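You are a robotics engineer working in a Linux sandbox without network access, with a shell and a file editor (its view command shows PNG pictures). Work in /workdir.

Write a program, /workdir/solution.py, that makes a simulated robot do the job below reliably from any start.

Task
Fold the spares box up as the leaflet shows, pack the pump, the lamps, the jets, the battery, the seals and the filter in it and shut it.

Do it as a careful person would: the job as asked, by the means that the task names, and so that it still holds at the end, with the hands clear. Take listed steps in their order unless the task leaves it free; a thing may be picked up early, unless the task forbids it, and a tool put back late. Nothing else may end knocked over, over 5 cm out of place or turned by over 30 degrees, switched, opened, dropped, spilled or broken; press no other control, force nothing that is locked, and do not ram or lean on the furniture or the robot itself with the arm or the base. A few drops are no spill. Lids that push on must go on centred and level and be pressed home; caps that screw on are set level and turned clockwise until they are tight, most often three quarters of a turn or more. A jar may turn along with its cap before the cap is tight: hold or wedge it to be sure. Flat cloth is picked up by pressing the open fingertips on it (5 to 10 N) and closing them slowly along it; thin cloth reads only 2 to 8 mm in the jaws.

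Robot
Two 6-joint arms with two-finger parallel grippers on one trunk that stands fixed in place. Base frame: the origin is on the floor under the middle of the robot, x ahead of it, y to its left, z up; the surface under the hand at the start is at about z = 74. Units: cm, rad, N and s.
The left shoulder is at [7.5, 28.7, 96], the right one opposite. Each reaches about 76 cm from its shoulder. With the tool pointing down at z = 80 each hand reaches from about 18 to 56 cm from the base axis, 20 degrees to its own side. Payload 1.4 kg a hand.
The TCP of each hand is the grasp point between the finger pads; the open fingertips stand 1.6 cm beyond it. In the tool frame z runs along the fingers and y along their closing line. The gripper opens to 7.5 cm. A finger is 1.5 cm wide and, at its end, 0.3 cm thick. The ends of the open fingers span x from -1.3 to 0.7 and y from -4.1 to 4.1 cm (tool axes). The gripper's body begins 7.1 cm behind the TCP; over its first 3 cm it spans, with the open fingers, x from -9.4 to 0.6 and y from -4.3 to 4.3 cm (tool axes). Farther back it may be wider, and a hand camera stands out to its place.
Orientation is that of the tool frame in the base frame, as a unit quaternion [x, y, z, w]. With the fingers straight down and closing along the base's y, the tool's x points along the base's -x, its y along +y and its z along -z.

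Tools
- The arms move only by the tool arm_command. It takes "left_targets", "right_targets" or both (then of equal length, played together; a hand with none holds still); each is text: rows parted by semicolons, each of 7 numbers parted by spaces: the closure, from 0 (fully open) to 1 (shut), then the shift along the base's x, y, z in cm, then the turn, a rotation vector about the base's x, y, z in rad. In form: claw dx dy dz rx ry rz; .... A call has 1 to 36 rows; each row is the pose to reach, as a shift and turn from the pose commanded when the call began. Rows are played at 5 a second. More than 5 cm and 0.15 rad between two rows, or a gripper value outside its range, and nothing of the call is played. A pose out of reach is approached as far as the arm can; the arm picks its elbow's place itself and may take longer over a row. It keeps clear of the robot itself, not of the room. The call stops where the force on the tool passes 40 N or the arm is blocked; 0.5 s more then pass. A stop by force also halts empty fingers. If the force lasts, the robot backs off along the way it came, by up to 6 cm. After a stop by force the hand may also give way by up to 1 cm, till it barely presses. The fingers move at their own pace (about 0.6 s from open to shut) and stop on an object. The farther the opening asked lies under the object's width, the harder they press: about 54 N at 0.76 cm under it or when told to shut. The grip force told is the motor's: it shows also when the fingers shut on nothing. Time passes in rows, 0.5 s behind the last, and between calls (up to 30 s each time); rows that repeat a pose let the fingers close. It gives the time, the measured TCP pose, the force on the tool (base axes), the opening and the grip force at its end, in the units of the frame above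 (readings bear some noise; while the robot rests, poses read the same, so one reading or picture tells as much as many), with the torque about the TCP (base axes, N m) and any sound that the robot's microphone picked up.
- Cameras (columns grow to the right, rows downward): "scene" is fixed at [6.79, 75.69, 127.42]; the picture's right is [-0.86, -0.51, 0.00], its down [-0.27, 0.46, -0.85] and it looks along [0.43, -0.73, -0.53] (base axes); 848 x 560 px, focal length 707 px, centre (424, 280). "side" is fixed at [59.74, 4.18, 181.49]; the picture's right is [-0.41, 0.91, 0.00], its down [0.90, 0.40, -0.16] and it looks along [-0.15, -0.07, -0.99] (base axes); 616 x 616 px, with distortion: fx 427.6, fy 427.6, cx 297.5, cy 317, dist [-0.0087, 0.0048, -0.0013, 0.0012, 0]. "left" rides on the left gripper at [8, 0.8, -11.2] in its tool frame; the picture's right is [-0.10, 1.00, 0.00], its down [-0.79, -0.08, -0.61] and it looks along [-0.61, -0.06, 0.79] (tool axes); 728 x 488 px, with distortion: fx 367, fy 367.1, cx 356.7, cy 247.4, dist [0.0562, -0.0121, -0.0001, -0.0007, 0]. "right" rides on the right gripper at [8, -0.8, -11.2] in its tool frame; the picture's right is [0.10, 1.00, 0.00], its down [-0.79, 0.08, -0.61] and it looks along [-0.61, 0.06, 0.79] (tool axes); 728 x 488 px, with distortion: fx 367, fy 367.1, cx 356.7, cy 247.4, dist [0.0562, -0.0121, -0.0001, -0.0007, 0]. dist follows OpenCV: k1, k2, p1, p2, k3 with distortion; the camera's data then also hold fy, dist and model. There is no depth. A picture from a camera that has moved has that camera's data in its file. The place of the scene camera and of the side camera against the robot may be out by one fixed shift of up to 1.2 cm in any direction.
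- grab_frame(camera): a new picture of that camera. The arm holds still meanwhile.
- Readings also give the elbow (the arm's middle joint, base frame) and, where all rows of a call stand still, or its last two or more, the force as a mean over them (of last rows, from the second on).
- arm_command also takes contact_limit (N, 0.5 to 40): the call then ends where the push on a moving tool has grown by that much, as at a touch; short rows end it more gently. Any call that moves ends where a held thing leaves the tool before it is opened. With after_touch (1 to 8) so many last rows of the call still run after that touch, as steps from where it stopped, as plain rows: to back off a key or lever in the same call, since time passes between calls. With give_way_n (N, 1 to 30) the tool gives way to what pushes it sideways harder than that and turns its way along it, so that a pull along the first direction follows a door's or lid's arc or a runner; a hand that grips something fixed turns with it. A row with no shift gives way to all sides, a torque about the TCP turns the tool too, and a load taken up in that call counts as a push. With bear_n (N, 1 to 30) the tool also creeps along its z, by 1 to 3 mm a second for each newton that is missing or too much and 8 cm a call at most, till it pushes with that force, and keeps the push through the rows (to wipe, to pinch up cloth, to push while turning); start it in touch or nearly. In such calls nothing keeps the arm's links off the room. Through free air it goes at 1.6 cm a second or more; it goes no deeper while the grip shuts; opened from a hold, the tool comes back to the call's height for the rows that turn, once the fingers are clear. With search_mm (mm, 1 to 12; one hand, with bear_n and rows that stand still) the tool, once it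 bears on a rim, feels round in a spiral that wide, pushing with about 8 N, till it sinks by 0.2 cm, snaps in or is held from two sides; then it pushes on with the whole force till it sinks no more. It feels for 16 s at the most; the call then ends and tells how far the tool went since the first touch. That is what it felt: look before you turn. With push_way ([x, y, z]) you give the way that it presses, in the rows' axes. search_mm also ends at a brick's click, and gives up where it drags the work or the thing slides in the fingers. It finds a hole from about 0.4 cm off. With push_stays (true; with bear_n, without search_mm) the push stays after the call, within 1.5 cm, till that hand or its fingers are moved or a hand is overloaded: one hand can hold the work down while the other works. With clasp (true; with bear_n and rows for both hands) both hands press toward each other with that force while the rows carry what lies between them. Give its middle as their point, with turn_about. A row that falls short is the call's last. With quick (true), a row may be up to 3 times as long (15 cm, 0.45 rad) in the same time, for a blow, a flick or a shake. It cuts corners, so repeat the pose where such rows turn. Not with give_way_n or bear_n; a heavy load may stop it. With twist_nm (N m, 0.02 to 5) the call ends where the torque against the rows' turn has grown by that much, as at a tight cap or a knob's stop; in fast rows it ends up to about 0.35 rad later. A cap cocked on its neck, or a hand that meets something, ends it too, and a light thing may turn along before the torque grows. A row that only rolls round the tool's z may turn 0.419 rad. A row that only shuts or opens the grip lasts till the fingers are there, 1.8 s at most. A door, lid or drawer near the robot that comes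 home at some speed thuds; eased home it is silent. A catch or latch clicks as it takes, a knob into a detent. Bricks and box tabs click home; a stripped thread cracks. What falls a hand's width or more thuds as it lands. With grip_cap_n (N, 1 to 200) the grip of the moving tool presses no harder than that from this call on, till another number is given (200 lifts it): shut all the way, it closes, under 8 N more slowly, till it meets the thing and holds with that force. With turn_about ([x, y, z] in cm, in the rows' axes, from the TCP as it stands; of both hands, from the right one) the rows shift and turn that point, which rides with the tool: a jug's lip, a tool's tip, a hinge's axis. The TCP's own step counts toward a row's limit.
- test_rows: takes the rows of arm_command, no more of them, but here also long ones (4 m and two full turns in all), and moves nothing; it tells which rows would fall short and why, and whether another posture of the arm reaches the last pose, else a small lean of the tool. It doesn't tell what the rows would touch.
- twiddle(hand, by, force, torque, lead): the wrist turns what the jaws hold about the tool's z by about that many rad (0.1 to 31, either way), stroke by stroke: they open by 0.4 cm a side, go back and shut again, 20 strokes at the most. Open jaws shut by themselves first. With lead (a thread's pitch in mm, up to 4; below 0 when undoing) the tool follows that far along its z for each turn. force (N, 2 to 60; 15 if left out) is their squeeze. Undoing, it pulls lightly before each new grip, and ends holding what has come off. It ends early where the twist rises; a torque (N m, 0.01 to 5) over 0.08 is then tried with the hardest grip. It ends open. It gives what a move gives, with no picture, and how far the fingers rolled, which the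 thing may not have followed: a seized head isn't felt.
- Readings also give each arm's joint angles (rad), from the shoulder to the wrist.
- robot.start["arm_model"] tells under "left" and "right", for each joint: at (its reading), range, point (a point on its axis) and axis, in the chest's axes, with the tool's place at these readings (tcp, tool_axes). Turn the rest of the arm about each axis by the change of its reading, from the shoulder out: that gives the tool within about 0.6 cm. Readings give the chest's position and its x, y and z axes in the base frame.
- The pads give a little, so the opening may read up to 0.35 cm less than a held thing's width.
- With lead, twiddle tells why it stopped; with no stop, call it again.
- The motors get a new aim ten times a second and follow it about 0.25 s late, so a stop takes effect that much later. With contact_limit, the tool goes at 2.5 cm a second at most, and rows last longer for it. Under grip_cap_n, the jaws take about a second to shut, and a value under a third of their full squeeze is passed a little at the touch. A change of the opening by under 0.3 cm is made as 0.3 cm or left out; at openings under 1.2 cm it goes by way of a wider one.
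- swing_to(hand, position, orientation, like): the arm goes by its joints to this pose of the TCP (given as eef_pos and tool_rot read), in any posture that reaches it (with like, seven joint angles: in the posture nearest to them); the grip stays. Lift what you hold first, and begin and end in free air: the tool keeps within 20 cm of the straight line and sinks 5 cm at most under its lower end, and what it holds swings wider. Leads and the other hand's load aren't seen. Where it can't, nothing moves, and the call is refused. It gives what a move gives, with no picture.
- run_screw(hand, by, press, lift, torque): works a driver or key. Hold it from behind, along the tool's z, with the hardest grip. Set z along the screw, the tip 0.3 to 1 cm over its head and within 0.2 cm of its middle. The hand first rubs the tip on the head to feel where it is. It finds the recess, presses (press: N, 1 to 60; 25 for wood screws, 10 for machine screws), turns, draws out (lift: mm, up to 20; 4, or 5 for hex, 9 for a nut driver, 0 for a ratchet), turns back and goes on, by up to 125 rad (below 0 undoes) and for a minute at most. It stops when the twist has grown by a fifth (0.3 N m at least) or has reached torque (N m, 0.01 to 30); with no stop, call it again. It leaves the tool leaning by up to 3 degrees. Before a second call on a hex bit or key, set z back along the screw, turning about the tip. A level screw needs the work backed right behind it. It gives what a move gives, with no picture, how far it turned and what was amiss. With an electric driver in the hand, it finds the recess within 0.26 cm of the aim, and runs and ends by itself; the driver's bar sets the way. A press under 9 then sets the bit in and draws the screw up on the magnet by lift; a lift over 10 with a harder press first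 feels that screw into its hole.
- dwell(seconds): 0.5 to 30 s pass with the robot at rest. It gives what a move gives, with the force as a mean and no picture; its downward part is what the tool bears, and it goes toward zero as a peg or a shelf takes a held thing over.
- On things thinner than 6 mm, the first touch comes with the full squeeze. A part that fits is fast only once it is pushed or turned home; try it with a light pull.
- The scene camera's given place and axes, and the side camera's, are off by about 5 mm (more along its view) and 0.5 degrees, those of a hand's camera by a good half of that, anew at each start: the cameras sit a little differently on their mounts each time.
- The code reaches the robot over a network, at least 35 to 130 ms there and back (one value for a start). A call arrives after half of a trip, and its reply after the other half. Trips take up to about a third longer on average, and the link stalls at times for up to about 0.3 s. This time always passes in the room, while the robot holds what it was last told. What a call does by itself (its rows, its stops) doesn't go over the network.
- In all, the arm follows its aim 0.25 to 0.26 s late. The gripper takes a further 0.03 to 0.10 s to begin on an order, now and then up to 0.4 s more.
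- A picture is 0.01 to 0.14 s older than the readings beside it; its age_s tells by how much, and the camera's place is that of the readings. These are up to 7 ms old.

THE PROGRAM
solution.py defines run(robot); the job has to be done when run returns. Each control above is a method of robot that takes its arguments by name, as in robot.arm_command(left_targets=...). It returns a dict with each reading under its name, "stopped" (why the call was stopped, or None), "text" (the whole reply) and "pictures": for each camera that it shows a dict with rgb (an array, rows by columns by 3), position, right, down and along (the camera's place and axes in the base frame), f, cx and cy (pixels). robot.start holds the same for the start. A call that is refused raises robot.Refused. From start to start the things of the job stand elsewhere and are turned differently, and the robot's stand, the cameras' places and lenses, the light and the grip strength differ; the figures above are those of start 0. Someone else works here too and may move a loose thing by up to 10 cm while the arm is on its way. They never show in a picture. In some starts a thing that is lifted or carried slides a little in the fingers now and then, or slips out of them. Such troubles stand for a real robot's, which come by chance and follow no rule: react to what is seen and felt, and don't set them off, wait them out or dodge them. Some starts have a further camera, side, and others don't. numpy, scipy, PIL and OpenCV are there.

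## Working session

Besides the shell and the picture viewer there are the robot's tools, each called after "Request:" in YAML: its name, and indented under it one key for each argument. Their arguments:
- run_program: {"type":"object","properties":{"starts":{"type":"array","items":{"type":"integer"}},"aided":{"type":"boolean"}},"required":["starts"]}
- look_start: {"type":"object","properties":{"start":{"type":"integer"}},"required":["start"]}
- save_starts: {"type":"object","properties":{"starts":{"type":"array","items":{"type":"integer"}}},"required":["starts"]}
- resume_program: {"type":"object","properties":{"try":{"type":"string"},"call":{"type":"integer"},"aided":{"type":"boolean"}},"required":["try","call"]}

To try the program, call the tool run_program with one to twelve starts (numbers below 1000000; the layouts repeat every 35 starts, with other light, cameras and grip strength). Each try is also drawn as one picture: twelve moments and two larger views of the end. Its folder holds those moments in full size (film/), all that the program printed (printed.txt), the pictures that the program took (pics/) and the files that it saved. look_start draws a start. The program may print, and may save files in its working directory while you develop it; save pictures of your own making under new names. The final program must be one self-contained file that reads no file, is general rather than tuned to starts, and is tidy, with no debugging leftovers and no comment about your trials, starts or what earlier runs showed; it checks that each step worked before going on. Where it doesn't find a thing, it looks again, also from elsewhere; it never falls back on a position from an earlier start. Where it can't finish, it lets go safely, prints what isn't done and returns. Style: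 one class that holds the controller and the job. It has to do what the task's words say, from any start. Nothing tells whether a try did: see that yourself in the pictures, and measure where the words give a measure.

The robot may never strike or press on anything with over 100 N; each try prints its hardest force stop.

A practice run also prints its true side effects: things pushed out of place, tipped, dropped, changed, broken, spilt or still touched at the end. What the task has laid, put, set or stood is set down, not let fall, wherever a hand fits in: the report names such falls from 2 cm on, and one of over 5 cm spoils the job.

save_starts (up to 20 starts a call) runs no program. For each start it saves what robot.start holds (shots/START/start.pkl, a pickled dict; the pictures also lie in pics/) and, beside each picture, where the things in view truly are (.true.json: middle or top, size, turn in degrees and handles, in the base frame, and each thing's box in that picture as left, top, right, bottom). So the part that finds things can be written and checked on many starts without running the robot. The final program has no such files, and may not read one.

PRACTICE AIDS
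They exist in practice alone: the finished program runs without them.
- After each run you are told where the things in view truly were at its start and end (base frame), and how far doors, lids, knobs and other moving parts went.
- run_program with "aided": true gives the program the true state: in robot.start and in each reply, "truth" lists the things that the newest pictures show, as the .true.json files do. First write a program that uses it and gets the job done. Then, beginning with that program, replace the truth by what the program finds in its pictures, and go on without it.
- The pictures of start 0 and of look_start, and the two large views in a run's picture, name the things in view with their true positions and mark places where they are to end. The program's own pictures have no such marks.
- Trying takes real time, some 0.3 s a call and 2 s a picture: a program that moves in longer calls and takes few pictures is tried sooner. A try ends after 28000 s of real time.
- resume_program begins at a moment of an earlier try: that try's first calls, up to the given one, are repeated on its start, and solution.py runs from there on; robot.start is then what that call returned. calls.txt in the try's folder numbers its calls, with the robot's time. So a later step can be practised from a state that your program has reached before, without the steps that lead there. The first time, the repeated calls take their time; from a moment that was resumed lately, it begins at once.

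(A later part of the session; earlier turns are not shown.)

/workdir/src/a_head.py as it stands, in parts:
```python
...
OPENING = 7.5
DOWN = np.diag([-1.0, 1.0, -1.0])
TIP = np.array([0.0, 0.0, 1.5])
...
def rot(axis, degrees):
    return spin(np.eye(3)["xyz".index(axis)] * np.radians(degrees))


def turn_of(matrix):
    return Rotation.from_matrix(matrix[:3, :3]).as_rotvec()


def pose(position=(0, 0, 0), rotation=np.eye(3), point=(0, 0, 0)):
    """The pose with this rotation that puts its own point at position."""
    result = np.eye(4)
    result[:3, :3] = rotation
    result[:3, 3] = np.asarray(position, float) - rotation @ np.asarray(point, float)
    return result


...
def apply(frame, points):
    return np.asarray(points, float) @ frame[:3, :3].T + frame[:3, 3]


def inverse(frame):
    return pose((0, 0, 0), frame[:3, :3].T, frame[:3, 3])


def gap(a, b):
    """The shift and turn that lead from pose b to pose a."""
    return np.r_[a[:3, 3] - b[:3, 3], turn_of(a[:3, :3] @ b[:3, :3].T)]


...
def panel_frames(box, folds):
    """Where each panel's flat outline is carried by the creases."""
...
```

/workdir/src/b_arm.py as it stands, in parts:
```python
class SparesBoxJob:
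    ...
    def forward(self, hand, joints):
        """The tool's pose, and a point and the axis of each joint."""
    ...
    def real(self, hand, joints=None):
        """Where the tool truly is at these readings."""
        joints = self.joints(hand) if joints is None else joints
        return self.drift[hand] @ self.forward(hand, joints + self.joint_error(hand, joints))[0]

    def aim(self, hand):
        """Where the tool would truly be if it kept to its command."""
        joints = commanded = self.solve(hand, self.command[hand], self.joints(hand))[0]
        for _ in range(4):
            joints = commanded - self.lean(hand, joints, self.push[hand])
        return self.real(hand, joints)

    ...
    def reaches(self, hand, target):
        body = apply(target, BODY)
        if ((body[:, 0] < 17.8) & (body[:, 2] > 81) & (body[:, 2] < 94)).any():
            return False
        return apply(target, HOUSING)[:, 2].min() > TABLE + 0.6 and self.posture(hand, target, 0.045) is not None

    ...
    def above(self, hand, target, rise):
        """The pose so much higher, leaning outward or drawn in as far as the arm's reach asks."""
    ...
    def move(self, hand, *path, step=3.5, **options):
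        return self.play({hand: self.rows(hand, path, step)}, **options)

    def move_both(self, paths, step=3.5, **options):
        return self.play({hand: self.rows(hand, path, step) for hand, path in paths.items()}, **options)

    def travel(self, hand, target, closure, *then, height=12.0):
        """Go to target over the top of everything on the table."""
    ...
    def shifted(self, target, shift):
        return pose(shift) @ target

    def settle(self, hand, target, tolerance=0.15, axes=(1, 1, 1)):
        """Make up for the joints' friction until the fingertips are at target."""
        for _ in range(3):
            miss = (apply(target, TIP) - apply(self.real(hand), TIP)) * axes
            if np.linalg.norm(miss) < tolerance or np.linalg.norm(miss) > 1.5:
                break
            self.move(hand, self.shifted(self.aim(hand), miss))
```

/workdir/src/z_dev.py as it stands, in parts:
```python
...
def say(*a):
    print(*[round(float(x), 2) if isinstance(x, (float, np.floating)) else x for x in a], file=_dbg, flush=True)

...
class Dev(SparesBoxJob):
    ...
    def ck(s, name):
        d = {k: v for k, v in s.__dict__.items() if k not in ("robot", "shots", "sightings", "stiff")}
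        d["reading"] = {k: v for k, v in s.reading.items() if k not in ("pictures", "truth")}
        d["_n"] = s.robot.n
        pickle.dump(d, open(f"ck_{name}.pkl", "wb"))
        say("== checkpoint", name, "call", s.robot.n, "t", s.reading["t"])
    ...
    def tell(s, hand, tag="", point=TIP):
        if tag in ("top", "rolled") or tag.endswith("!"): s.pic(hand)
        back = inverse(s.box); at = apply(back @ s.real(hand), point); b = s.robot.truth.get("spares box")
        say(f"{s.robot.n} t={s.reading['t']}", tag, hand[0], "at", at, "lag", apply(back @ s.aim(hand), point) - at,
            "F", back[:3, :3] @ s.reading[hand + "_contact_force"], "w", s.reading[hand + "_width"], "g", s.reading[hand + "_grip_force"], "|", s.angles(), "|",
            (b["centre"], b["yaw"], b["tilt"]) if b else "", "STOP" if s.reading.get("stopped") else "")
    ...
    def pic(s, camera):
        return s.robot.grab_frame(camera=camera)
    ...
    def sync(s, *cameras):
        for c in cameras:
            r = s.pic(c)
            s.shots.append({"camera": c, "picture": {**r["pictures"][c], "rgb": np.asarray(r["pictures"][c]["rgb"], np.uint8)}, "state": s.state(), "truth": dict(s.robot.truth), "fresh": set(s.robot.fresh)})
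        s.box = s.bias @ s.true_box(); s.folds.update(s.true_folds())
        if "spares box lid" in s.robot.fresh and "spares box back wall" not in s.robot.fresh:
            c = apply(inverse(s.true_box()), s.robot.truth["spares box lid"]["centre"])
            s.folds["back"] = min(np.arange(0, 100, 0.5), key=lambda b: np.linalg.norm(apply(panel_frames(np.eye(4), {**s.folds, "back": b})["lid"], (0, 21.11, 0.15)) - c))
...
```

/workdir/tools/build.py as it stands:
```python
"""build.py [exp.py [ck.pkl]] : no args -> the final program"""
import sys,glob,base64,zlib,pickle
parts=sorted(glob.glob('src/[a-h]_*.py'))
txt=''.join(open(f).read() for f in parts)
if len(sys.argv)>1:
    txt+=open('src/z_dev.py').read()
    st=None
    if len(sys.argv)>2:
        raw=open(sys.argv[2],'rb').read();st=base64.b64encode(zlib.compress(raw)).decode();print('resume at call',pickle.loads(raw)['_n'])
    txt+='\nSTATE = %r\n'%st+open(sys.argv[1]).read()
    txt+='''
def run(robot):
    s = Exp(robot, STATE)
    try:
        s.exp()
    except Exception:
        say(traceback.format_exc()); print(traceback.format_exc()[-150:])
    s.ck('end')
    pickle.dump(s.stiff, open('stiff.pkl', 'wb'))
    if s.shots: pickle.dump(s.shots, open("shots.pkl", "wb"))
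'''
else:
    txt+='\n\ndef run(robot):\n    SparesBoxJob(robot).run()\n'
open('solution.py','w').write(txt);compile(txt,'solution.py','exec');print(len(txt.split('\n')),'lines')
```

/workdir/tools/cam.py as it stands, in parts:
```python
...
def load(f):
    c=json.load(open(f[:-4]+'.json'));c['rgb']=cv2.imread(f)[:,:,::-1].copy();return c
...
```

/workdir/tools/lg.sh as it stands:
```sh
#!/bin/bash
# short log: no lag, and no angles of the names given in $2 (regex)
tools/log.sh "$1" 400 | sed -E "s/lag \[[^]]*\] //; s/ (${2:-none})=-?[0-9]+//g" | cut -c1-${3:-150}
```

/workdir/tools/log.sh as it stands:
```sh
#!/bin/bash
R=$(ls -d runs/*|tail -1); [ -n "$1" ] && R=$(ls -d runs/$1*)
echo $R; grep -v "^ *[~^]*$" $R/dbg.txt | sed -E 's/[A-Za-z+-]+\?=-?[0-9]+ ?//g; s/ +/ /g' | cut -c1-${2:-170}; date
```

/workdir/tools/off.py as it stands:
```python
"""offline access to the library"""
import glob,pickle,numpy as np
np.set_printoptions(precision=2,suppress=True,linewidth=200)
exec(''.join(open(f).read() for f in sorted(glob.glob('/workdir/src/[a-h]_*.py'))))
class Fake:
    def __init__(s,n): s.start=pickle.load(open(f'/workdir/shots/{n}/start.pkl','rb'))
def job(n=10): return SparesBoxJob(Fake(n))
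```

Request:
resume_program:
  try: "runs/069_start10"
  call: 503
  aided: true

```text
start 10: the program ran to its end; ended at 900 s after 45 calls; force stops 0; side effects: spares box flap is still touched; picture: runs/070_start10/film.png
truly, at the start (base frame, cm): spares box middle [34.9, 1.3, 74.1], turned -9.0 degrees; pump middle [64.8, 42.1, 75.0], turned -92.0 degrees; spares box inside top [34.9, 1.5, 74.3], turned -9.0 degrees; lamps middle [21.8, 36.0, 74.8], turned 100.0 degrees; jets middle [48.6, 41.2, 74.9], turned -56.0 degrees; battery middle [47.7, -23.5, 75.0], turned -49.0 degrees; seals middle [22.6, -26.4, 74.8], turned 124.0 degrees; filter middle [32.2, -39.1, 75.0], turned -131.0 degrees; spares box left back ear middle [23.9, 13.9, 74.1], turned to 0.0 degrees (shut 90.0, open 0.0); spares box back wall middle [36.5, 12.0, 74.1], turned to -0.0 degrees (shut 90.0, open 0.0); spares box left lid wing middle [26.5, 24.3, 74.1], turned to 0.0 degrees (shut 90.0, open 0.0); spares box lid middle [38.1, 22.2, 74.1], turned to 0.0 degrees (shut 90.0, open 0.0); spares box left side middle [22.2, 3.3, 74.1], turned to 0.0 degrees (shut 90.0, open 0.0); spares box lid flap middle [39.6, 32.0, 74.1], turned to 0.0 degrees (shut 90.0, open 0.0); spares box right back ear middle [49.2, 10.0, 74.1], turned to 0.0 degrees (shut 90.0, open 0.0); spares box right lid wing middle [49.7, 20.8, 74.1], turned to 0.0 degrees (shut 90.0, open 0.0)
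truly, at the end (base frame, cm): spares box middle [39.2, 4.7, 74.1], turned -4.0 degrees; pump middle [64.8, 42.1, 75.0], turned -92.0 degrees; spares box inside top [39.3, 4.9, 74.3], turned -4.0 degrees; lamps middle [21.8, 36.0, 74.8], turned 100.0 degrees; jets middle [48.6, 41.2, 74.9], turned -56.0 degrees; battery middle [48.1, -23.8, 75.0], turned -53.0 degrees; seals middle [22.6, -26.4, 74.8], turned 124.0 degrees; filter middle [32.2, -39.1, 75.0], turned -131.0 degrees; spares box lid flap middle [39.3, 5.3, 92.3], turned to 52.8 degrees (shut 90.0, open 0.0); spares box wall top middle [38.8, -3.1, 79.5], turned to 86.8 degrees (shut 90.0, open 0.0); spares box lid middle [39.7, 11.3, 85.5], turned to 56.8 degrees (shut 90.0, open 0.0); spares box front wall middle [38.7, -3.5, 76.8], turned to 89.5 degrees (shut 90.0, open 0.0); spares box right lid wing middle [49.3, 8.8, 84.8], turned to 87.7 degrees (shut 90.0, open 0.0); spares box inner wall middle [38.8, -2.8, 76.9], turned to 92.4 degrees (shut 90.0, open 0.0); spares box left lid wing middle [29.9, 10.0, 84.8], turned to 91.3 degrees (shut 90.0, open 0.0); spares box right side middle [49.4, 4.1, 76.8], turned to 89.0 degrees (shut 90.0, open 0.0)
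truly, parts that move: spares box left back ear turns from 90 (shut) to 0 (open) degrees: 0 at the start, 0 to 0 on the way, 0 at the end; spares box back wall turns from 90 (shut) to 0 (open) degrees: -0 at the start, -0 to -0 on the way, -0 at the end; spares box left lid wing turns from 90 (shut) to 0 (open) degrees: 0 at the start, 0 to 91.5 on the way, 91.3 at the end; spares box lid turns from 90 (shut) to 0 (open) degrees: 0 at the start, -0.3 to 86.3 on the way, 56.8 at the end; spares box left side turns from 90 (shut) to 0 (open) degrees: 0 at the start, 0 to 89 on the way, 89 at the end; spares box lid flap turns from 90 (shut) to 0 (open) degrees: 0 at the start, 0 to 89 on the way, 52.8 at the end; spares box right back ear turns from 90 (shut) to 0 (open) degrees: 0 at the start, 0 to 0 on the way, 0 at the end; spares box right lid wing turns from 90 (shut) to 0 (open) degrees: 0 at the start, 0 to 87.8 on the way, 87.7 at the end
```

```bash
cd /workdir && tools/lg.sh "" 'top|in|fr|S.|F.|B.|W.' 170
```

```text
runs/070_start10
505 t=816.2 ease! l at [ 1.1 -3.67 12.54] F [0.22 0.92 0.1 ] w 5.23 g 0.7 | flap=71 lid=69 | ([39.3, 3.9, 74.1], -6.0, 0) 
508 t=817.6 w0.8! r at [-0.19 -8.01 5.5 ] F [-0.17 -0.32 0.7 ] w 0.83 g 0.1 | flap=72 lid=69 | ([39.2, 4.0, 74.1], -5.0, 0) 
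511 t=819.0 w1.3! r at [-0.22 -8.21 5.39] F [-0.89 -1.38 0.8 ] w 1.33 g 0.1 | flap=73 lid=69 | ([39.2, 4.1, 74.1], -5.0, 0) 
514 t=819.9 w1.8! r at [-0.31 -8.13 5.23] F [ 0.19 -2.29 0.7 ] w 1.82 g 0.0 | flap=73 lid=69 | ([39.3, 4.3, 74.1], -4.0, 0) 
517 t=820.8 w2.3! r at [-0.27 -8.1 5.26] F [-1.03 -2.09 0.6 ] w 2.29 g 0.1 | flap=74 lid=70 | ([39.3, 4.6, 74.1], -4.0, 0) 
520 t=821.7 l77! l at [ 0.98 -3.71 12.35] F [0.84 0.77 1.3 ] w 5.23 g 0.0 | flap=74 lid=70 | ([39.3, 4.6, 74.1], -4.0, 0) 
520 t=821.7 r at [-0.27 -8.1 5.26] F [-0.56 -2.86 -0.4 ] w 2.29 g 0.0 | flap=74 lid=70 | ([39.3, 4.6, 74.1], -4.0, 0) 
523 t=822.6 l79! l at [ 0.91 -3.53 12. ] F [0.07 0.31 2.1 ] w 5.23 g 0.1 | flap=73 lid=71 | ([39.2, 4.8, 74.1], -4.0, 0) 
523 t=822.6 r at [-0.27 -8.1 5.26] F [-0.7 -1.26 -0.2 ] w 2.29 g 0.0 | flap=73 lid=71 | ([39.2, 4.8, 74.1], -4.0, 0) 
== checkpoint in call 523 t 822.6
526 t=826.3 off! r at [ 1.53 -14.51 13.63] F [-0.25 0.58 -0.2 ] w 0.21 g 0.0 | flap=47 lid=71 | ([39.2, 4.8, 74.1], -4.0, 0) 
529 t=827.2 l83! l at [ 0.58 -3.3 10.17] F [-1.37 0.79 1.3 ] w 5.23 g 0.1 | flap=48 lid=75 | ([39.2, 4.8, 74.1], -4.0, 0) 
532 t=828.1 l87! l at [ 0.41 -3.04 8.91] F [-0.71 0.14 0.7 ] w 5.23 g 0.0 | flap=48 lid=80 | ([39.2, 4.8, 74.1], -4.0, 0) 
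535 t=829.0 l90! l at [-0.15 -2.22 7.27] F [-1.11 -1.1 2.2 ] w 5.25 g 0.2 | flap=44 lid=86 | ([39.1, 5.0, 74.1], -4.0, 0) 
539 t=837.2 look l at [ 2.24 -5.98 18.8 ] F [-0.21 -1.32 -1.2 ] w 5.23 g 0.1 | flap=51 lid=56 | ([39.2, 4.7, 74.1], -4.0, 0) 
542 t=858.0 look l at [ 2.24 -6.07 18.97] F [-1.02 0.23 -0.3 ] w 5.23 g 0.1 | flap=53 lid=57 | ([39.2, 4.7, 74.1], -4.0, 0) 
545 t=878.8 look l at [ 2.29 -6.09 19.03] F [0.39 0.23 0.2 ] w 5.23 g 0.1 | flap=53 lid=57 | ([39.2, 4.7, 74.1], -4.0, 0) 
548 t=899.5 look l at [ 2.29 -6.09 19.12] F [0.29 0.22 1.2 ] w 5.23 g 0.0 | flap=53 lid=57 | ([39.2, 4.7, 74.1], -4.0, 0) 
== checkpoint end call 548 t 899.5
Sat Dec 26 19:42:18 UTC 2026
```

```bash
cd /workdir && sed -n '496,512p' runs/070_start10/calls.txt | cut -c1-420; python3 - <<'E'
import pickle
d=pickle.load(open('runs/069_start10/ck_end.pkl','rb'));print(d['reading']['text'][:1500])
E
```

```text
496 812.9 s grab_frame
497 812.9 s grab_frame
498 813.7 s arm_command
499 813.8 s grab_frame
500 813.8 s grab_frame
501 814.6 s arm_command
502 815.2 s grab_frame
503 815.2 s grab_frame
504 816.2 s arm_command
505 816.3 s grab_frame
506 817.6 s arm_command
507 817.6 s grab_frame
508 817.7 s grab_frame
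509 819.0 s arm_command
510 819.0 s grab_frame
511 819.1 s grab_frame
512 819.9 s arm_command
t: 814.6
left_eef_pos: [38.93, 1.42, 84.6]
left_tool_rot: [-0.646, 0.713, -0.183, -0.201]
left_contact_force: [-0.1, 1.2, 6.6]
left_moment: [0.23, 0.03, -0.05]
left_width: 5.23
left_grip_force: 0.1
left_joint angles: [0.443, 0.55, 0.0, 1.885, 0.501, 1.058, 1.969]
left_elbow: [20.31, 23.21, 118.5]
right_eef_pos: [38.36, -4.84, 81.1]
right_tool_rot: [0.053, 0.988, 0.146, -0.005]
right_contact_force: [-0.5, -2.5, 15.0]
right_moment: [0.13, 0.0, 0.01]
right_width: 0.34
right_grip_force: 0.4
right_joint angles: [0.497, 0.681, 0.0, 1.641, 0.674, 1.318, 0.623]
right_elbow: [22.29, -21.08, 116.52]
left joints allow a turn about the tool's z of: [4.189, 0.0]
chest position: [-0.04, -0.01, 96.0]
chest axes: [[1.0, 0.0, 0.0004], [0.0, 1.0, -0.0001], [-0.0004, 0.0001, 1.0]]
stops so far: 2, the hardest at 40 N
```

```bash
cd /workdir && cat > tmp/t.py <<'E'
import sys;sys.path.insert(0,'tools')
from off import *
s=job(10)
for R,sl in (('069',slice(-14,None)),('070',slice(0,8))):
    S=pickle.load(open(f'runs/{R}_start10/stiff.pkl','rb'))
    for h,qc,q,F,M,fw,r in S[sl]:
        c=s.forward(h,qc)[0]
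        print(R,h[0],'trail',gap(c,fw[0])[:3],np.degrees(gap(c,fw[0])[3:]).round(0),'dq',np.degrees(qc-q).round(1),'F',np.array(F),'pos',fw[0][:3,3])
E
python3 tmp/t.py; sed -n '1,3p' runs/070_start10/printed.txt
```

```text
069 l trail [-0.62  0.09 -1.26] [ 1.  1. -0.] dq [ 0.4  0.9  1.5 -1.5  0.5  0.3] F [-1.3  2.4  4.1] pos [38.74  1.61 85.89]
069 r trail [-1.32 -1.56 -3.46] [-7.  2.  0.] dq [ 0.8  3.5  1.3 -0.   5.2 -0.5] F [ 0.2 -3.2 12.9] pos [38.35 -5.11 81.05]
069 l trail [-0.7   0.02 -1.25] [ 1.  1. -0.] dq [ 0.6  0.9  1.5 -1.4  0.5  0.3] F [0.9 0.  2.4] pos [38.79  1.76 86.02]
069 r trail [-0.76 -0.63 -3.11] [-4.  1.  1.] dq [ 1.   3.8  0.6 -1.4  3.2  0. ] F [-2.2 -4.3 11.7] pos [38.32 -4.88 81.05]
069 l trail [-1.13  0.13 -2.72] [ 3.  2. -0.] dq [ 1.1  2.5  1.9 -1.9  1.7  0.8] F [-0.6  5.   7.8] pos [38.74  1.62 85.86]
069 r trail [-0.81 -0.62 -3.17] [-4.  1.  1.] dq [ 1.   3.9  0.6 -1.4  3.1  0. ] F [-1.6 -3.2 11.3] pos [38.37 -4.89 81.11]
069 l trail [-1.58  0.26 -4.21] [4. 3. 0.] dq [ 1.6  4.2  2.3 -2.6  2.9  1.3] F [-2.8  8.3 13.3] pos [38.71  1.66 85.67]
069 r trail [-0.81 -0.62 -3.17] [-4.  1.  1.] dq [ 1.   3.9  0.6 -1.4  3.1  0. ] F [-0.5 -3.  10.2] pos [38.37 -4.89 81.11]
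069 l trail [-1.69  0.32 -5.26] [5. 3. 0.] dq [ 1.9  5.5  2.6 -3.8  3.6  1.7] F [-2.6 11.3 18.2] pos [38.73  1.63 85.67]
069 r trail [-0.81 -0.62 -3.17] [-4.  1.  1.] dq [ 1.   3.9  0.6 -1.4  3.1  0. ] F [-1.2 -4.6 12.2] pos [38.37 -4.89 81.11]
069 l trail [-1.78  0.41 -6.22] [6. 3. 0.] dq [ 2.   6.7  3.  -5.1  4.3  2. ] F [-5.3 13.8 21.5] pos [38.73  1.62 85.57]
069 r trail [-0.79 -0.59 -3.09] [-4.  1.  1.] dq [ 1.   3.8  0.6 -1.4  3.   0. ] F [-0.5 -2.9 11.4] pos [38.35 -4.92 81.03]
069 l trail [-2.05  0.74 -6.33] [8. 3. 1.] dq [ 2.3  6.2  3.  -4.2  6.   2.2] F [-0.1  1.2  6.6] pos [38.92  1.42 84.63]
069 r trail [-0.78 -0.6  -3.1 ] [-4.  1.  1.] dq [ 1.   3.8  0.6 -1.4  3.1  0. ] F [-0.5 -2.5 15. ] pos [38.34 -4.91 81.04]
070 l trail [-1.87  0.63 -5.4 ] [8. 2. 1.] dq [ 2.2  4.   3.6 -3.   6.2  1.8] F [0.3 0.9 0.1] pos [39.9   0.44 87.37]
070 r trail [-0.61 -0.5  -3.47] [-4.  1.  1.] dq [ 1.2  4.2  0.8 -2.5  3.5  0. ] F [-0.1 -0.1  1.2] pos [38.17 -5.01 81.41]
070 l trail [-1.82  0.68 -5.38] [7. 2. 1.] dq [ 2.1  4.   3.6 -3.   6.1  1.8] F [0.5 0.7 1. ] pos [39.86  0.39 87.35]
070 r trail [-0.78 -0.41 -3.45] [-4.  1.  1.] dq [ 1.3  4.6  0.1 -1.5  3.4  0.1] F [-0.2 -0.3  0.7] pos [38.25 -5.05 81.15]
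070 l trail [-1.82  0.68 -5.38] [7. 2. 1.] dq [ 2.1  4.   3.6 -3.   6.1  1.8] F [ 0.   0.5 -0.5] pos [39.86  0.39 87.35]
070 r trail [-0.72 -0.02 -3.3 ] [-3.  1.  1.] dq [ 1.4  4.5  0.1 -2.1  2.5  0.3] F [-1.  -1.3  0.8] pos [38.2  -5.21 81.04]
070 l trail [-1.82  0.68 -5.38] [7. 2. 1.] dq [ 2.1  4.   3.6 -3.   6.1  1.8] F [ 1.4  0.2 -0.1] pos [39.86  0.39 87.35]
070 r trail [-0.62  0.12 -3.1 ] [-3.  1.  0.] dq [ 1.5  4.3 -0.1 -1.9  2.4  0.8] F [ 0.  -2.3  0.7] pos [38.12 -5.12 80.88]
```

```bash
cd /workdir && python3 - <<'E'
import pickle,glob
for f in ['066_start10/ck_flap','067_start10/ck_pinched','068_start10/ck_lifted','069_start10/ck_half','069_start10/ck_rolled','069_start10/ck_end','070_start10/ck_in']:
    t=pickle.load(open('runs/'+f+'.pkl','rb'))['reading']['text'].split('\n')
    print(f,[l[:150] for l in t if not l.startswith(('left_','right_','chest'))])
E
```

```text
066_start10/ck_flap ['t: 746.7', "left joints allow a turn about the tool's z of: [1.92, -2.269]", 'stops so far: 2, the hardest at 40 N']
067_start10/ck_pinched ['t: 776.9', 'stops so far: 2, the hardest at 40 N']
068_start10/ck_lifted ['t: 789.3', "left joints allow a turn about the tool's z of: [2.094, -2.269]", 'stops so far: 2, the hardest at 40 N']
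069_start10/ck_half ['t: 802.3', "right joints allow a turn about the tool's z of: [1.396, -2.793]", 'stops so far: 2, the hardest at 40 N']
069_start10/ck_rolled ['t: 810.1', "left joints allow a turn about the tool's z of: [4.189, 0.0]", "right joints allow a turn about the tool's z of: [1.396, -1.047]", 'stops so far: 2, the hardest at 40 N']
069_start10/ck_end ['t: 814.6', "left joints allow a turn about the tool's z of: [4.189, 0.0]", 'stops so far: 2, the hardest at 40 N']
070_start10/ck_in ['t: 822.6', "left joints allow a turn about the tool's z of: [4.189, 0.0]", 'stops so far: 2, the hardest at 40 N']
```

```bash
cd /workdir && cat > tmp/t.py <<'E'
import sys;sys.path.insert(0,'tools')
from off import *
s=job(10)
for R in ('055','057','058','059'):
    try:S=pickle.load(open(glob.glob(f'runs/{R}*/stiff.pkl')[0],'rb'))
    except Exception: continue
    out=[]
    for h,qc,q,F,M,fw,r in S:
        if h=='left':
            g=gap(s.forward(h,qc)[0],fw[0]);out.append('%.1f/%.0f/%.0f%s'%(np.linalg.norm(g[:3]),np.degrees(np.linalg.norm(g[3:])),np.linalg.norm(F),'S' if r else ''))
    print(R,' '.join(out[:60]))
E
python3 tmp/t.py
```

```text
055 1.2/1/1 8.0/8/21 7.8/8/21 7.3/8/20 7.0/9/20 8.3/12/19 10.2/16/20 12.3/20/22 0.0/0/1S 1.6/3/2 0.7/0/1 8.0/8/24 7.6/8/23 7.2/8/19 7.1/9/21 8.3/12/20 9.8/16/21 11.5/19/20 13.4/24/23 0.0/0/0S 2.3/4/1 0.6/1/1 7.6/9/23 7.5/8/22 7.0/9/22 6.6/9/17 8.2/13/20 10.2/17/21 12.0/21/21 0.0/0/1S 1.8/3/1 0.8/1/2 4.1/2/22 4.1/2/23 3.7/3/21 3.4/2/20 3.9/2/20 4.4/4/21 5.0/6/22 5.7/8/23 6.5/11/25 7.6/14/23 0.4/0/2 0.7/1/2 4.0/2/25 4.0/2/22 3.8/3/22 3.4/2/20 3.8/3/21 4.2/4/19 4.9/6/18 5.7/8/22 6.6/11/23 7.6/14/25 0.3/0/1 0.6/1/0 4.0/2/22 4.1/2/24 3.7/3/22 3.2/2/18
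057 1.1/1/1 7.9/8/22 8.0/9/20 8.3/15/7 0.1/1/1 0.7/0/1 7.9/8/22 7.9/9/22 9.1/16/12 0.2/1/2 0.2/1/1 1.8/1/4 8.6/15/9 0.1/0/1 0.1/1/3 1.7/1/4 8.5/15/8 0.5/1/0 1.0/1/0 1.7/1/5 8.3/15/8 0.4/1/1
058 0.6/0/3 0.6/1/1 0.6/1/1 0.6/1/1 0.6/1/1 0.6/1/1 0.6/1/1 5.0/9/20 4.9/9/19 8.6/15/18 0.3/1/2 0.6/1/0 4.9/9/20 4.8/9/20 8.7/15/19 0.4/1/1 0.7/1/2 3.2/6/9 7.0/13/12 0.6/1/1 0.8/1/1 3.3/6/9 7.0/12/13 0.6/1/1 1.0/1/2 3.4/6/9 6.8/13/13 0.3/1/1 0.7/1/1 3.2/5/10 6.7/12/14 0.3/1/2 0.7/1/1 3.2/6/12 6.7/11/13 0.4/1/1
059 0.3/1/1 1.0/1/1 3.3/6/8 8.3/14/18 0.5/1/2 0.9/1/1 3.3/6/10 8.2/14/18 0.4/1/2 0.8/1/1 3.4/6/8 8.2/14/18 0.5/1/1 0.9/1/1 5.2/3/21 5.1/3/21 7.1/11/17 0.4/1/1 0.9/1/2 5.2/3/24 5.1/3/21 7.2/11/20 0.2/0/1 0.7/1/1 2.7/2/11 7.3/12/18 0.2/0/1 1.0/1/1 2.6/3/9 8.0/15/18 0.3/1/1 1.0/1/1 2.7/2/10 8.0/15/18 0.1/0/2 0.8/1/1 2.7/3/10 7.6/14/17 0.3/0/2 0.9/1/1 2.7/2/9 7.4/13/17 0.4/1/0
```

```bash
cd /workdir
cat > exp/x31.py <<'E'
class Exp(Dev):
    def nudging(s,back,lid,u,normal=0.0,along=0.0):
        frame=panel_frames(s.box,{**s.folds,'back':back,'lid':lid})['lid']
        total=back+lid;lean=np.interp(total,(40,160),(45,35))
        up=s.box[:3,:3]@rot('x',max(57,total))[:,1]
        R=s.box[:3,:3]@rot('x',-lean)@DOWN
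        corner=np.array([0,np.interp(total,(125,150),(-0.4,0.2)),0.1])
        return pose(apply(frame,(0,28.85,0))-(15.4-u)*up,R,TIP+corner),normal*frame[:3,2]+along*frame[:3,1]
    def tucking(s,back,lid,flap,normal=0.0,along=0.0,off=0.0):
        frame=panel_frames(s.box,{**s.folds,'back':back,'lid':lid,'flap':flap})['flap']
        R=s.box[:3,:3]@rot('x',42)@DOWN
        corner=np.array([0,np.interp(back+lid+flap,(215,240),(-0.2,0.4)),0.1])
        return pose(apply(frame,(0,28.76+3.2,-off)),R,TIP+corner),normal*frame[:3,2]+along*frame[:3,1]
    def exp(s):
        h='left';r='right'
        s.sync(h)
        b,l=s.folds['back'],0
        T=s.nudging(b,l,12.8)[0];out=s.shifted(T,s.box[:3,:3]@(0,4.5,-0.5))
        path=[s.nudging(*a) for a in ((32,5,12.8,1.5),(45,8,12.8,1.5),(60,8,12.8,1.6),(75,8,11,1.8,-1),(85,8,8,2.2,-1.2),(89,10,4,3,-1.5),(90,22,4,4.5),(90,36,4,5),(90,50,4,5.5))]
        say(s.reaches(h,out),[s.reaches(h,p[0]) for p in path])
        s.travel(h,s.above(h,out,10),0.97,height=22);s.move(h,out);s.move(h,T,step=1.5);s.tell(h,'under!')
        s.move(h,*path[:6],step=2.5);s.pic('scene');s.tell(h,'slid');say(apply(inverse(s.box)@path[5][0],TIP))
        s.move(h,*path[6:],step=1);s.pic('scene');s.tell(h,'l50');say(apply(inverse(s.box)@path[-1][0],TIP))
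        s.ck('half')
        s.move(h,s.nudging(90,54,4,5.5,-2),step=1)
        T=s.aim(r);s.move(r,T,s.shifted(T,s.box[:3,:3]@(0,-5,2)),step=2)
        s.move(h,s.nudging(90,63,4,5.5,-1),step=1);s.sync('scene',r);s.tell(h,'l63')
        s.ck('ready')
        l,f=s.folds['lid'],s.folds['flap']
        s.move(r,s.shifted(s.tucking(90,l,f,off=2)[0],s.box[:3,:3]@(0,-3,0)),s.tucking(90,l,f,off=2)[0],step=2);s.settle(r,s.tucking(90,l,f,off=2)[0])
        s.move(r,s.tucking(90,l,f)[0],step=1);s.tell(r,'touch!')
        for b,l,f,N,Ft in ((89,66,70,4,-.4),(88,68,80,4,-1.1),(87,70,90,6,-1.3),(86,73,103,10,-.9),(86,77,101,11,-.5),(86,80,98,11,0)):
            Fn=0.63*(f-59)/3.2
            R=s.tucking(b,l,f,Fn,Ft)
            s.move_both({h:[s.nudging(b,l,4,N,0.4*N)],r:[R]},step=1);s.pic('scene');s.tell(r,'f%d!'%f);say('   want',apply(inverse(s.box)@R[0],TIP));s.tell(h)
        s.ck('in')
E
python3 tools/build.py exp/x31.py runs/068_start10/ck_lifted.pkl
```

```text
resume at call 457
1077 lines
```

Request:
resume_program:
  try: "runs/068_start10"
  call: 457
  aided: true

```text
start 10: the program ran to its end; ended at 817 s after 36 calls; force stops 0; side effects: spares box lid is still touched; spares box flap is still touched; picture: runs/071_start10/film.png
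truly, at the start (base frame, cm): spares box middle [34.9, 1.3, 74.1], turned -9.0 degrees; pump middle [64.8, 42.1, 75.0], turned -92.0 degrees; spares box inside top [34.9, 1.5, 74.3], turned -9.0 degrees; lamps middle [21.8, 36.0, 74.8], turned 100.0 degrees; jets middle [48.6, 41.2, 74.9], turned -56.0 degrees; battery middle [47.7, -23.5, 75.0], turned -49.0 degrees; seals middle [22.6, -26.4, 74.8], turned 124.0 degrees; filter middle [32.2, -39.1, 75.0], turned -131.0 degrees; spares box left back ear middle [23.9, 13.9, 74.1], turned to 0.0 degrees (shut 90.0, open 0.0); spares box back wall middle [36.5, 12.0, 74.1], turned to -0.0 degrees (shut 90.0, open 0.0); spares box left lid wing middle [26.5, 24.3, 74.1], turned to 0.0 degrees (shut 90.0, open 0.0); spares box lid middle [38.1, 22.2, 74.1], turned to 0.0 degrees (shut 90.0, open 0.0); spares box left side middle [22.2, 3.3, 74.1], turned to 0.0 degrees (shut 90.0, open 0.0); spares box lid flap middle [39.6, 32.0, 74.1], turned to 0.0 degrees (shut 90.0, open 0.0); spares box right back ear middle [49.2, 10.0, 74.1], turned to 0.0 degrees (shut 90.0, open 0.0); spares box right lid wing middle [49.7, 20.8, 74.1], turned to 0.0 degrees (shut 90.0, open 0.0)
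truly, at the end (base frame, cm): spares box middle [38.9, 2.0, 74.1], turned -4.0 degrees; pump middle [64.8, 42.1, 75.0], turned -92.0 degrees; spares box inside top [38.9, 2.1, 74.3], turned -4.0 degrees; lamps middle [21.8, 36.0, 74.8], turned 100.0 degrees; jets middle [48.6, 41.2, 74.9], turned -56.0 degrees; battery middle [48.1, -23.8, 75.0], turned -53.0 degrees; seals middle [22.6, -26.4, 74.8], turned 124.0 degrees; filter middle [32.2, -39.1, 75.0], turned -131.0 degrees; spares box lid flap middle [38.4, -5.1, 81.8], turned to 82.1 degrees (shut 90.0, open 0.0); spares box lid middle [39.0, 3.1, 81.6], turned to 77.5 degrees (shut 90.0, open 0.0); spares box wall top middle [38.4, -5.9, 79.5], turned to 84.9 degrees (shut 90.0, open 0.0); spares box back wall middle [39.5, 10.3, 76.8], turned to 86.0 degrees (shut 90.0, open 0.0); spares box inner wall middle [38.4, -5.5, 76.9], turned to 94.3 degrees (shut 90.0, open 0.0); spares box front wall middle [38.4, -6.2, 76.8], turned to 89.5 degrees (shut 90.0, open 0.0); spares box left back ear middle [32.2, 10.3, 76.8], turned to 89.3 degrees (shut 90.0, open 0.0); spares box right back ear middle [46.7, 9.3, 76.8], turned to 89.3 degrees (shut 90.0, open 0.0)
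truly, parts that move: spares box left back ear turns from 90 (shut) to 0 (open) degrees: 0 at the start, 0 to 90.1 on the way, 89.3 at the end; spares box back wall turns from 90 (shut) to 0 (open) degrees: -0 at the start, -0 to 90.5 on the way, 86 at the end; spares box left lid wing turns from 90 (shut) to 0 (open) degrees: 0 at the start, 0 to 91.5 on the way, 91.5 at the end; spares box lid turns from 90 (shut) to 0 (open) degrees: 0 at the start, -0.3 to 77.5 on the way, 77.5 at the end; spares box left side turns from 90 (shut) to 0 (open) degrees: 0 at the start, 0 to 89 on the way, 89 at the end; spares box lid flap turns from 90 (shut) to 0 (open) degrees: 0 at the start, 0 to 82.4 on the way, 82.1 at the end; spares box right back ear turns from 90 (shut) to 0 (open) degrees: 0 at the start, 0 to 90.1 on the way, 89.3 at the end; spares box right lid wing turns from 90 (shut) to 0 (open) degrees: 0 at the start, 0 to 87.5 on the way, 87.5 at the end
```

```bash
cd /workdir && tools/lg.sh "" 'top|in|fr|S.|F.|B.|W.' 170
```

```text
runs/071_start10
True [True, True, True, True, True, True, True, True, True]
462 t=794.8 under! l at [-0.19 26.31 6.18] F [ 0.32 0.93 -0.9 ] w 0.08 g 0.0 | flap=59 | ([39.2, 3.6, 74.1], -5.0, 0) 
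464 t=798.4 slid l at [0.11 7.95 9.96] F [0.56 1.75 2. ] w 0.08 g 0.1 | lid=7 bk=90 | ([39.2, 3.6, 74.2], -5.0, 0) 
[-0. 8.14 9.24]
466 t=800.3 l50 l at [0.2 6.48 8.21] F [-1.71 4.87 3. ] w 0.08 g 0.1 | lid=33 bk=90 | ([39.2, 3.6, 74.2], -5.0, 0) 
[-0. 5.28 8.2 ]
== checkpoint half call 466 t 800.3
471 t=803.9 l63 l at [0.14 7.31 7.63] F [0.19 1.32 2.8 ] w 0.08 g 0.1 | lid=25 bk=90 | ([38.9, 1.6, 74.1], -5.0, 0) 
== checkpoint ready call 471 t 803.9
475 t=808.3 touch! r at [-0.18 -1.38 20.35] F [1.89 0.16 0.3 ] w 0.31 g 0.1 | flap=58 lid=25 bk=90 | ([38.9, 1.5, 74.1], -5.0, 0) 
478 t=811.5 f70! r at [-0.03 -7.72 10.15] F [ 0.18 -0.99 1. ] w 0.31 g 0.0 | flap=72 lid=71 bk=85 | ([38.8, 0.5, 74.1], -4.0, 0) 
 want [-0. -8.09 9.82]
478 t=811.5 l at [-0.16 4.66 7.85] F [0.52 0.95 0.4 ] w 0.08 g 0.1 | flap=72 lid=71 bk=85 | ([38.8, 0.5, 74.1], -4.0, 0) 
481 t=812.6 f80! r at [-0.04 -7.2 9.69] F [ 0.23 -0.38 1.7 ] w 0.31 g 0.1 | flap=71 lid=72 bk=85 | ([38.9, 1.1, 74.1], -4.0, 0) 
 want [-0. -7.85 8.98]
481 t=812.6 l at [-0.2 4.64 7.8 ] F [-0.17 0.89 -0.7 ] w 0.08 g 0.0 | flap=71 lid=72 bk=85 | ([38.9, 1.1, 74.1], -4.0, 0) 
484 t=813.7 f90! r at [-0.03 -6.63 9.36] F [-0.33 -3.24 1.5 ] w 0.31 g 0.3 | flap=78 lid=73 bk=86 | ([38.9, 1.6, 74.1], -4.0, 0) 
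 want [ 0. -7.41 8.35]
484 t=813.7 l at [-0.21 4.25 7.59] F [-1.06 0.61 0.6 ] w 0.08 g 0.4 | flap=78 lid=73 bk=86 | ([38.9, 1.6, 74.1], -4.0, 0) 
487 t=814.8 f103! r at [-0.06 -5.95 9.04] F [-2.43 -8.13 3.4 ] w 0.29 g 0.0 | flap=82 lid=77 bk=86 | ([38.9, 2.0, 74.1], -4.0, 0) 
 want [-0. -6.72 7.59]
487 t=814.8 l at [-0.29 4.16 7.29] F [0.17 3.93 3.7 ] w 0.1 g 0.3 | flap=82 lid=77 bk=86 | ([38.9, 2.0, 74.1], -4.0, 0) 
490 t=816.0 f101! r at [-0.08 -5.93 8.99] F [-1.57 -9.97 5.7 ] w 0.31 g 0.1 | flap=82 lid=77 bk=86 | ([38.9, 2.0, 74.1], -4.0, 0) 
 want [ 0. -6.96 6.56]
490 t=816.0 l at [-0.2 4.17 7.31] F [-1.37 5.6 6.3 ] w 0.08 g 0.1 | flap=82 lid=77 bk=86 | ([38.9, 2.0, 74.1], -4.0, 0) 
493 t=816.9 f98! r at [-0.11 -5.92 8.97] F [ -1.93 -10.5 7.7 ] w 0.31 g 0.1 | flap=82 lid=78 bk=86 | ([38.9, 2.0, 74.1], -4.0, 0) 
 want [-0. -7.17 5.79]
493 t=816.9 l at [-0.29 4.15 7.23] F [-1.71 4.77 7.5 ] w 0.08 g 0.2 | flap=82 lid=78 bk=86 | ([38.9, 2.0, 74.1], -4.0, 0) 
== checkpoint in call 493 t 816.9
== checkpoint end call 493 t 816.9
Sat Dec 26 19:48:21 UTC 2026
```

```bash
cd /workdir
cat > exp/x32.py <<'E'
class Exp(Dev):
    def nudging(s,back,lid,u,width,normal=0.0,along=0.0,centre=None,slack=0.0):
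        frame=panel_frames(s.box,{**s.folds,'back':back,'lid':lid})['lid']
        total=back+lid;lean=min(45,180-total+slack)
        up=s.box[:3,:3]@rot('x',max(57,total))[:,1]
        R=s.box[:3,:3]@rot('x',-lean)@DOWN
        corner=np.array([0,-width/2-np.interp(total,(120,135),(0.3,0.15)),0.1])
        place=apply(frame,(0,28.85,0))-(15.4-u)*up
        if slack: place=place-7.6*np.radians(slack)*frame[:3,2]
        T=pose(place,R,TIP+corner);F=normal*frame[:3,2]+along*frame[:3,1]
        at=place if centre is None else apply(frame,(0,13.46+centre,0))
        return [1-width/OPENING,(T,np.r_[F,np.cross(at-apply(T,TIP),F)])]
    def tucking(s,back,lid,flap,normal=0.0,along=0.0,off=0.0):
        frame=panel_frames(s.box,{**s.folds,'back':back,'lid':lid,'flap':flap})['flap']
        R=s.box[:3,:3]@rot('x',42)@DOWN
        corner=np.array([0,np.interp(back+lid+flap,(215,240),(-0.2,0.4)),0.1])
        return pose(apply(frame,(0,28.76+3.2,-off)),R,TIP+corner),normal*frame[:3,2]+along*frame[:3,1]
    def exp(s):
        h='left';r='right'
        s.sync(h)
        b,l=s.folds['back'],0
        T=s.nudging(b,l,12.8,0.2)[1][0];out=s.shifted(T,s.box[:3,:3]@(0,4.5,-0.5))
        path=sum([s.nudging(*a) for a in ((32,5,12.8,0.2,1.5),(45,8,12.8,2,1.5),(60,8,12.8,4,1.6),(75,8,11.5,6,1.8,-1),(88,8,9,7.3,2,-1),(90,20,9,7.3,2.5),(90,32,9,7.3,2.7),(90,45,9,7.3,3),(90,52,9,7.3,10,-3,2.2))],[])
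        say(s.reaches(h,out),[s.reaches(h,p[0]) for p in path[1::2]])
        s.travel(h,s.above(h,out,10),0.97,height=22);s.move(h,out);s.move(h,T,step=1.5);s.tell(h,'under!')
        s.move(h,*path[:10],step=2.5);s.pic('scene');s.tell(h,'slid');say(apply(inverse(s.box)@path[9][0],TIP))
        s.move(h,*path[10:16],step=1.5);s.pic('scene');s.tell(h,'l45');say(apply(inverse(s.box)@path[15][0],TIP))
        s.move(h,*path[16:],step=1);s.pic('scene');s.tell(h,'l52');say(apply(inverse(s.box)@path[-1][0],TIP))
        s.ck('half')
        T=s.aim(r);s.move(r,T,s.shifted(T,s.box[:3,:3]@(0,-5,2)),step=2)
        s.move(h,*s.nudging(90,64,9,7.3,12,-3,2),step=1);s.sync('scene',r);s.tell(h,'l64');say(np.degrees(turn_of(s.real(h)@inverse(s.box@pose((0,0,0),DOWN)))))
        s.ck('ready')
        b,l,f=s.folds['back'],s.folds['lid'],s.folds['flap']
        s.move(r,s.shifted(s.tucking(b,l,f,off=2)[0],s.box[:3,:3]@(0,-3,0)),s.tucking(b,l,f,off=2)[0],step=2);s.settle(r,s.tucking(b,l,f,off=2)[0])
        s.move(r,s.tucking(b,l,f)[0],step=1);s.tell(r,'touch!')
        for b,l,f,Ft in ((89,65,70,0),(88,67,80,-1),(87,69,90,-.8),(86,71,105,0),(86,76,103,.5),(86,80,99,1)):
            Fn=0.63*(f-59)/3.2
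            R=s.tucking(b,l,f,Fn,Ft)
            s.move_both({h:s.nudging(b,l,9,7.3,12,-3+0.5*Fn,1.5,2),r:[R]},step=1);s.pic('scene');s.tell(r,'f%d!'%f);say('   want',apply(inverse(s.box)@R[0],TIP));s.tell(h)
        s.ck('in')
E
python3 tools/build.py exp/x32.py runs/068_start10/ck_lifted.pkl
```

```text
resume at call 457
1081 lines
```

Request:
resume_program:
  try: "runs/068_start10"
  call: 457
  aided: true

```text
start 10: the program ran to its end; ended at 815 s after 37 calls; force stops 0; side effects: spares box lid is still touched; spares box flap is still touched; picture: runs/072_start10/film.png
truly, at the start (base frame, cm): spares box middle [34.9, 1.3, 74.1], turned -9.0 degrees; pump middle [64.8, 42.1, 75.0], turned -92.0 degrees; spares box inside top [34.9, 1.5, 74.3], turned -9.0 degrees; lamps middle [21.8, 36.0, 74.8], turned 100.0 degrees; jets middle [48.6, 41.2, 74.9], turned -56.0 degrees; battery middle [47.7, -23.5, 75.0], turned -49.0 degrees; seals middle [22.6, -26.4, 74.8], turned 124.0 degrees; filter middle [32.2, -39.1, 75.0], turned -131.0 degrees; spares box left back ear middle [23.9, 13.9, 74.1], turned to 0.0 degrees (shut 90.0, open 0.0); spares box back wall middle [36.5, 12.0, 74.1], turned to -0.0 degrees (shut 90.0, open 0.0); spares box left lid wing middle [26.5, 24.3, 74.1], turned to 0.0 degrees (shut 90.0, open 0.0); spares box lid middle [38.1, 22.2, 74.1], turned to 0.0 degrees (shut 90.0, open 0.0); spares box left side middle [22.2, 3.3, 74.1], turned to 0.0 degrees (shut 90.0, open 0.0); spares box lid flap middle [39.6, 32.0, 74.1], turned to 0.0 degrees (shut 90.0, open 0.0); spares box right back ear middle [49.2, 10.0, 74.1], turned to 0.0 degrees (shut 90.0, open 0.0); spares box right lid wing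 middle [49.7, 20.8, 74.1], turned to 0.0 degrees (shut 90.0, open 0.0)
truly, at the end (base frame, cm): spares box middle [39.2, 3.6, 74.1], turned -5.0 degrees; pump middle [64.8, 42.1, 75.0], turned -92.0 degrees; spares box inside top [39.2, 3.8, 74.3], turned -5.0 degrees; lamps middle [21.8, 36.0, 74.8], turned 100.0 degrees; jets middle [48.6, 41.2, 74.9], turned -56.0 degrees; battery middle [48.1, -23.8, 75.0], turned -53.0 degrees; seals middle [22.6, -26.4, 74.8], turned 124.0 degrees; filter middle [32.2, -39.1, 75.0], turned -131.0 degrees; spares box lid flap middle [38.6, -3.4, 81.8], turned to 82.1 degrees (shut 90.0, open 0.0); spares box lid middle [39.3, 4.8, 81.6], turned to 77.5 degrees (shut 90.0, open 0.0); spares box wall top middle [38.6, -4.2, 79.5], turned to 84.9 degrees (shut 90.0, open 0.0); spares box back wall middle [39.9, 12.0, 76.8], turned to 86.0 degrees (shut 90.0, open 0.0); spares box inner wall middle [38.6, -3.8, 76.9], turned to 94.3 degrees (shut 90.0, open 0.0); spares box front wall middle [38.5, -4.5, 76.8], turned to 89.5 degrees (shut 90.0, open 0.0); spares box right back ear middle [47.1, 10.9, 76.8], turned to 89.3 degrees (shut 90.0, open 0.0); spares box left back ear middle [32.7, 12.1, 76.8], turned to 89.3 degrees (shut 90.0, open 0.0)
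truly, parts that move: spares box left back ear turns from 90 (shut) to 0 (open) degrees: 0 at the start, 0 to 90.1 on the way, 89.3 at the end; spares box back wall turns from 90 (shut) to 0 (open) degrees: -0 at the start, -0 to 90.5 on the way, 86 at the end; spares box left lid wing turns from 90 (shut) to 0 (open) degrees: 0 at the start, 0 to 91.5 on the way, 91.5 at the end; spares box lid turns from 90 (shut) to 0 (open) degrees: 0 at the start, -0.3 to 77.5 on the way, 77.5 at the end; spares box left side turns from 90 (shut) to 0 (open) degrees: 0 at the start, 0 to 89 on the way, 89 at the end; spares box lid flap turns from 90 (shut) to 0 (open) degrees: 0 at the start, 0 to 82.8 on the way, 82.1 at the end; spares box right back ear turns from 90 (shut) to 0 (open) degrees: 0 at the start, 0 to 90.1 on the way, 89.3 at the end; spares box right lid wing turns from 90 (shut) to 0 (open) degrees: 0 at the start, 0 to 87.5 on the way, 87.5 at the end
```

```bash
cd /workdir && tools/lg.sh "" 'top|in|fr|S.|F.|B.|W.' 170
```

```text
runs/072_start10
True [True, True, True, True, True, True, True, True, True]
462 t=794.7 under! l at [-0.2 26.29 6.09] F [-0.07 0.8 -0.9 ] w 0.08 g 0.0 | flap=59 | ([39.2, 3.6, 74.1], -5.0, 0) 
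464 t=797.4 slid l at [ 0.03 10.27 12.31] F [0.68 1.46 1.9 ] w 7.28 g 0.1 | flap=59 lid=9 bk=86 | ([39.2, 3.6, 74.3], -5.0, 1) 
[-0. 10.41 11.69]
466 t=799.2 l45 l at [0.04 4.79 9.88] F [0.79 1.37 2.9 ] w 7.28 g 0.3 | lid=41 bk=90 | ([39.2, 3.6, 74.2], -5.0, 1) 
[0. 4.66 9.31]
468 t=800.9 l52 l at [-0.02 4.17 8.86] F [0.33 3.24 8.1 ] w 7.25 g 0.0 | flap=58 lid=51 bk=90 | ([39.2, 3.6, 74.1], -5.0, 0) 
[-0. 4.21 8.85]
== checkpoint half call 468 t 800.9
472 t=804.5 l64 l at [-0.01 3.61 8.03] F [1.45 1.83 9.8 ] w 7.25 g 0.0 | flap=58 lid=63 bk=90 | ([39.2, 3.6, 74.1], -5.0, 0) 
[-26.19 1.72 -0.29]
== checkpoint ready call 472 t 804.5
476 t=807.9 touch! r at [ 0.04 -8.26 11.31] F [-0.58 -0.25 1.6 ] w 0.31 g 0.0 | flap=58 lid=63 bk=90 | ([39.2, 3.6, 74.1], -5.0, 0) 
479 t=809.0 f70! r at [-0.12 -8.04 10.13] F [ 0.42 -0.17 0.1 ] w 0.31 g 0.1 | flap=61 lid=65 bk=90 | ([39.2, 3.6, 74.1], -5.0, 0) 
 want [ 0. -7.99 10.11]
479 t=809.0 l at [-0.03 3.51 8.16] F [1.2 1.3 7.9] w 7.25 g 0.0 | flap=61 lid=65 bk=90 | ([39.2, 3.6, 74.1], -5.0, 0) 
482 t=810.1 f80! r at [-0.08 -7.46 9.62] F [ 0.03 -1.5 1.7 ] w 0.31 g 0.1 | flap=73 lid=66 bk=90 | ([39.2, 3.6, 74.1], -5.0, 0) 
 want [-0. -7.76 9.27]
482 t=810.1 l at [-0.02 3.47 8.07] F [-0.59 3.46 7. ] w 7.28 g 0.1 | flap=73 lid=66 bk=90 | ([39.2, 3.6, 74.1], -5.0, 0) 
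485 t=811.2 f90! r at [-0.09 -6.86 9.02] F [-0.71 -4.68 2.1 ] w 0.31 g 0.3 | flap=82 lid=72 bk=90 | ([39.2, 3.6, 74.1], -5.0, 0) 
 want [ 0. -7.35 8.62]
485 t=811.2 l at [0.01 3.41 8.03] F [-0.75 2.95 6.4 ] w 7.28 g 0.1 | flap=82 lid=72 bk=90 | ([39.2, 3.6, 74.1], -5.0, 0) 
488 t=812.3 f105! r at [-0.01 -6.25 9.09] F [ -1.55 -10.17 4. ] w 0.29 g 0.0 | flap=82 lid=77 bk=86 | ([39.2, 3.6, 74.1], -5.0, 0) 
 want [ 0. -6.52 8.08]
488 t=812.3 l at [0.07 3.74 7.89] F [-0.61 6.07 9.1 ] w 7.28 g 0.4 | flap=82 lid=77 bk=86 | ([39.2, 3.6, 74.1], -5.0, 0) 
491 t=813.4 f103! r at [-0.03 -6.31 8.97] F [-0.53 -9.18 6. ] w 0.31 g 0.1 | flap=82 lid=77 bk=86 | ([39.2, 3.6, 74.1], -5.0, 0) 
 want [ 0. -6.82 6.81]
491 t=813.4 l at [0.03 3.59 7.57] F [-1.62 4.98 7.6 ] w 7.28 g 1.2 | flap=82 lid=77 bk=86 | ([39.2, 3.6, 74.1], -5.0, 0) 
494 t=814.5 f99! r at [ 0.05 -6.24 8.92] F [ -1.21 -10.64 10.8 ] w 0.31 g 0.0 | flap=82 lid=78 bk=86 | ([39.2, 3.6, 74.1], -5.0, 0) 
 want [ 0. -7.12 5.78]
494 t=814.5 l at [0. 3.57 7.27] F [0.43 4.45 9.7 ] w 7.28 g 0.4 | flap=82 lid=78 bk=86 | ([39.2, 3.6, 74.1], -5.0, 0) 
== checkpoint in call 494 t 814.5
== checkpoint end call 494 t 814.5
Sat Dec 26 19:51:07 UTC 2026
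```

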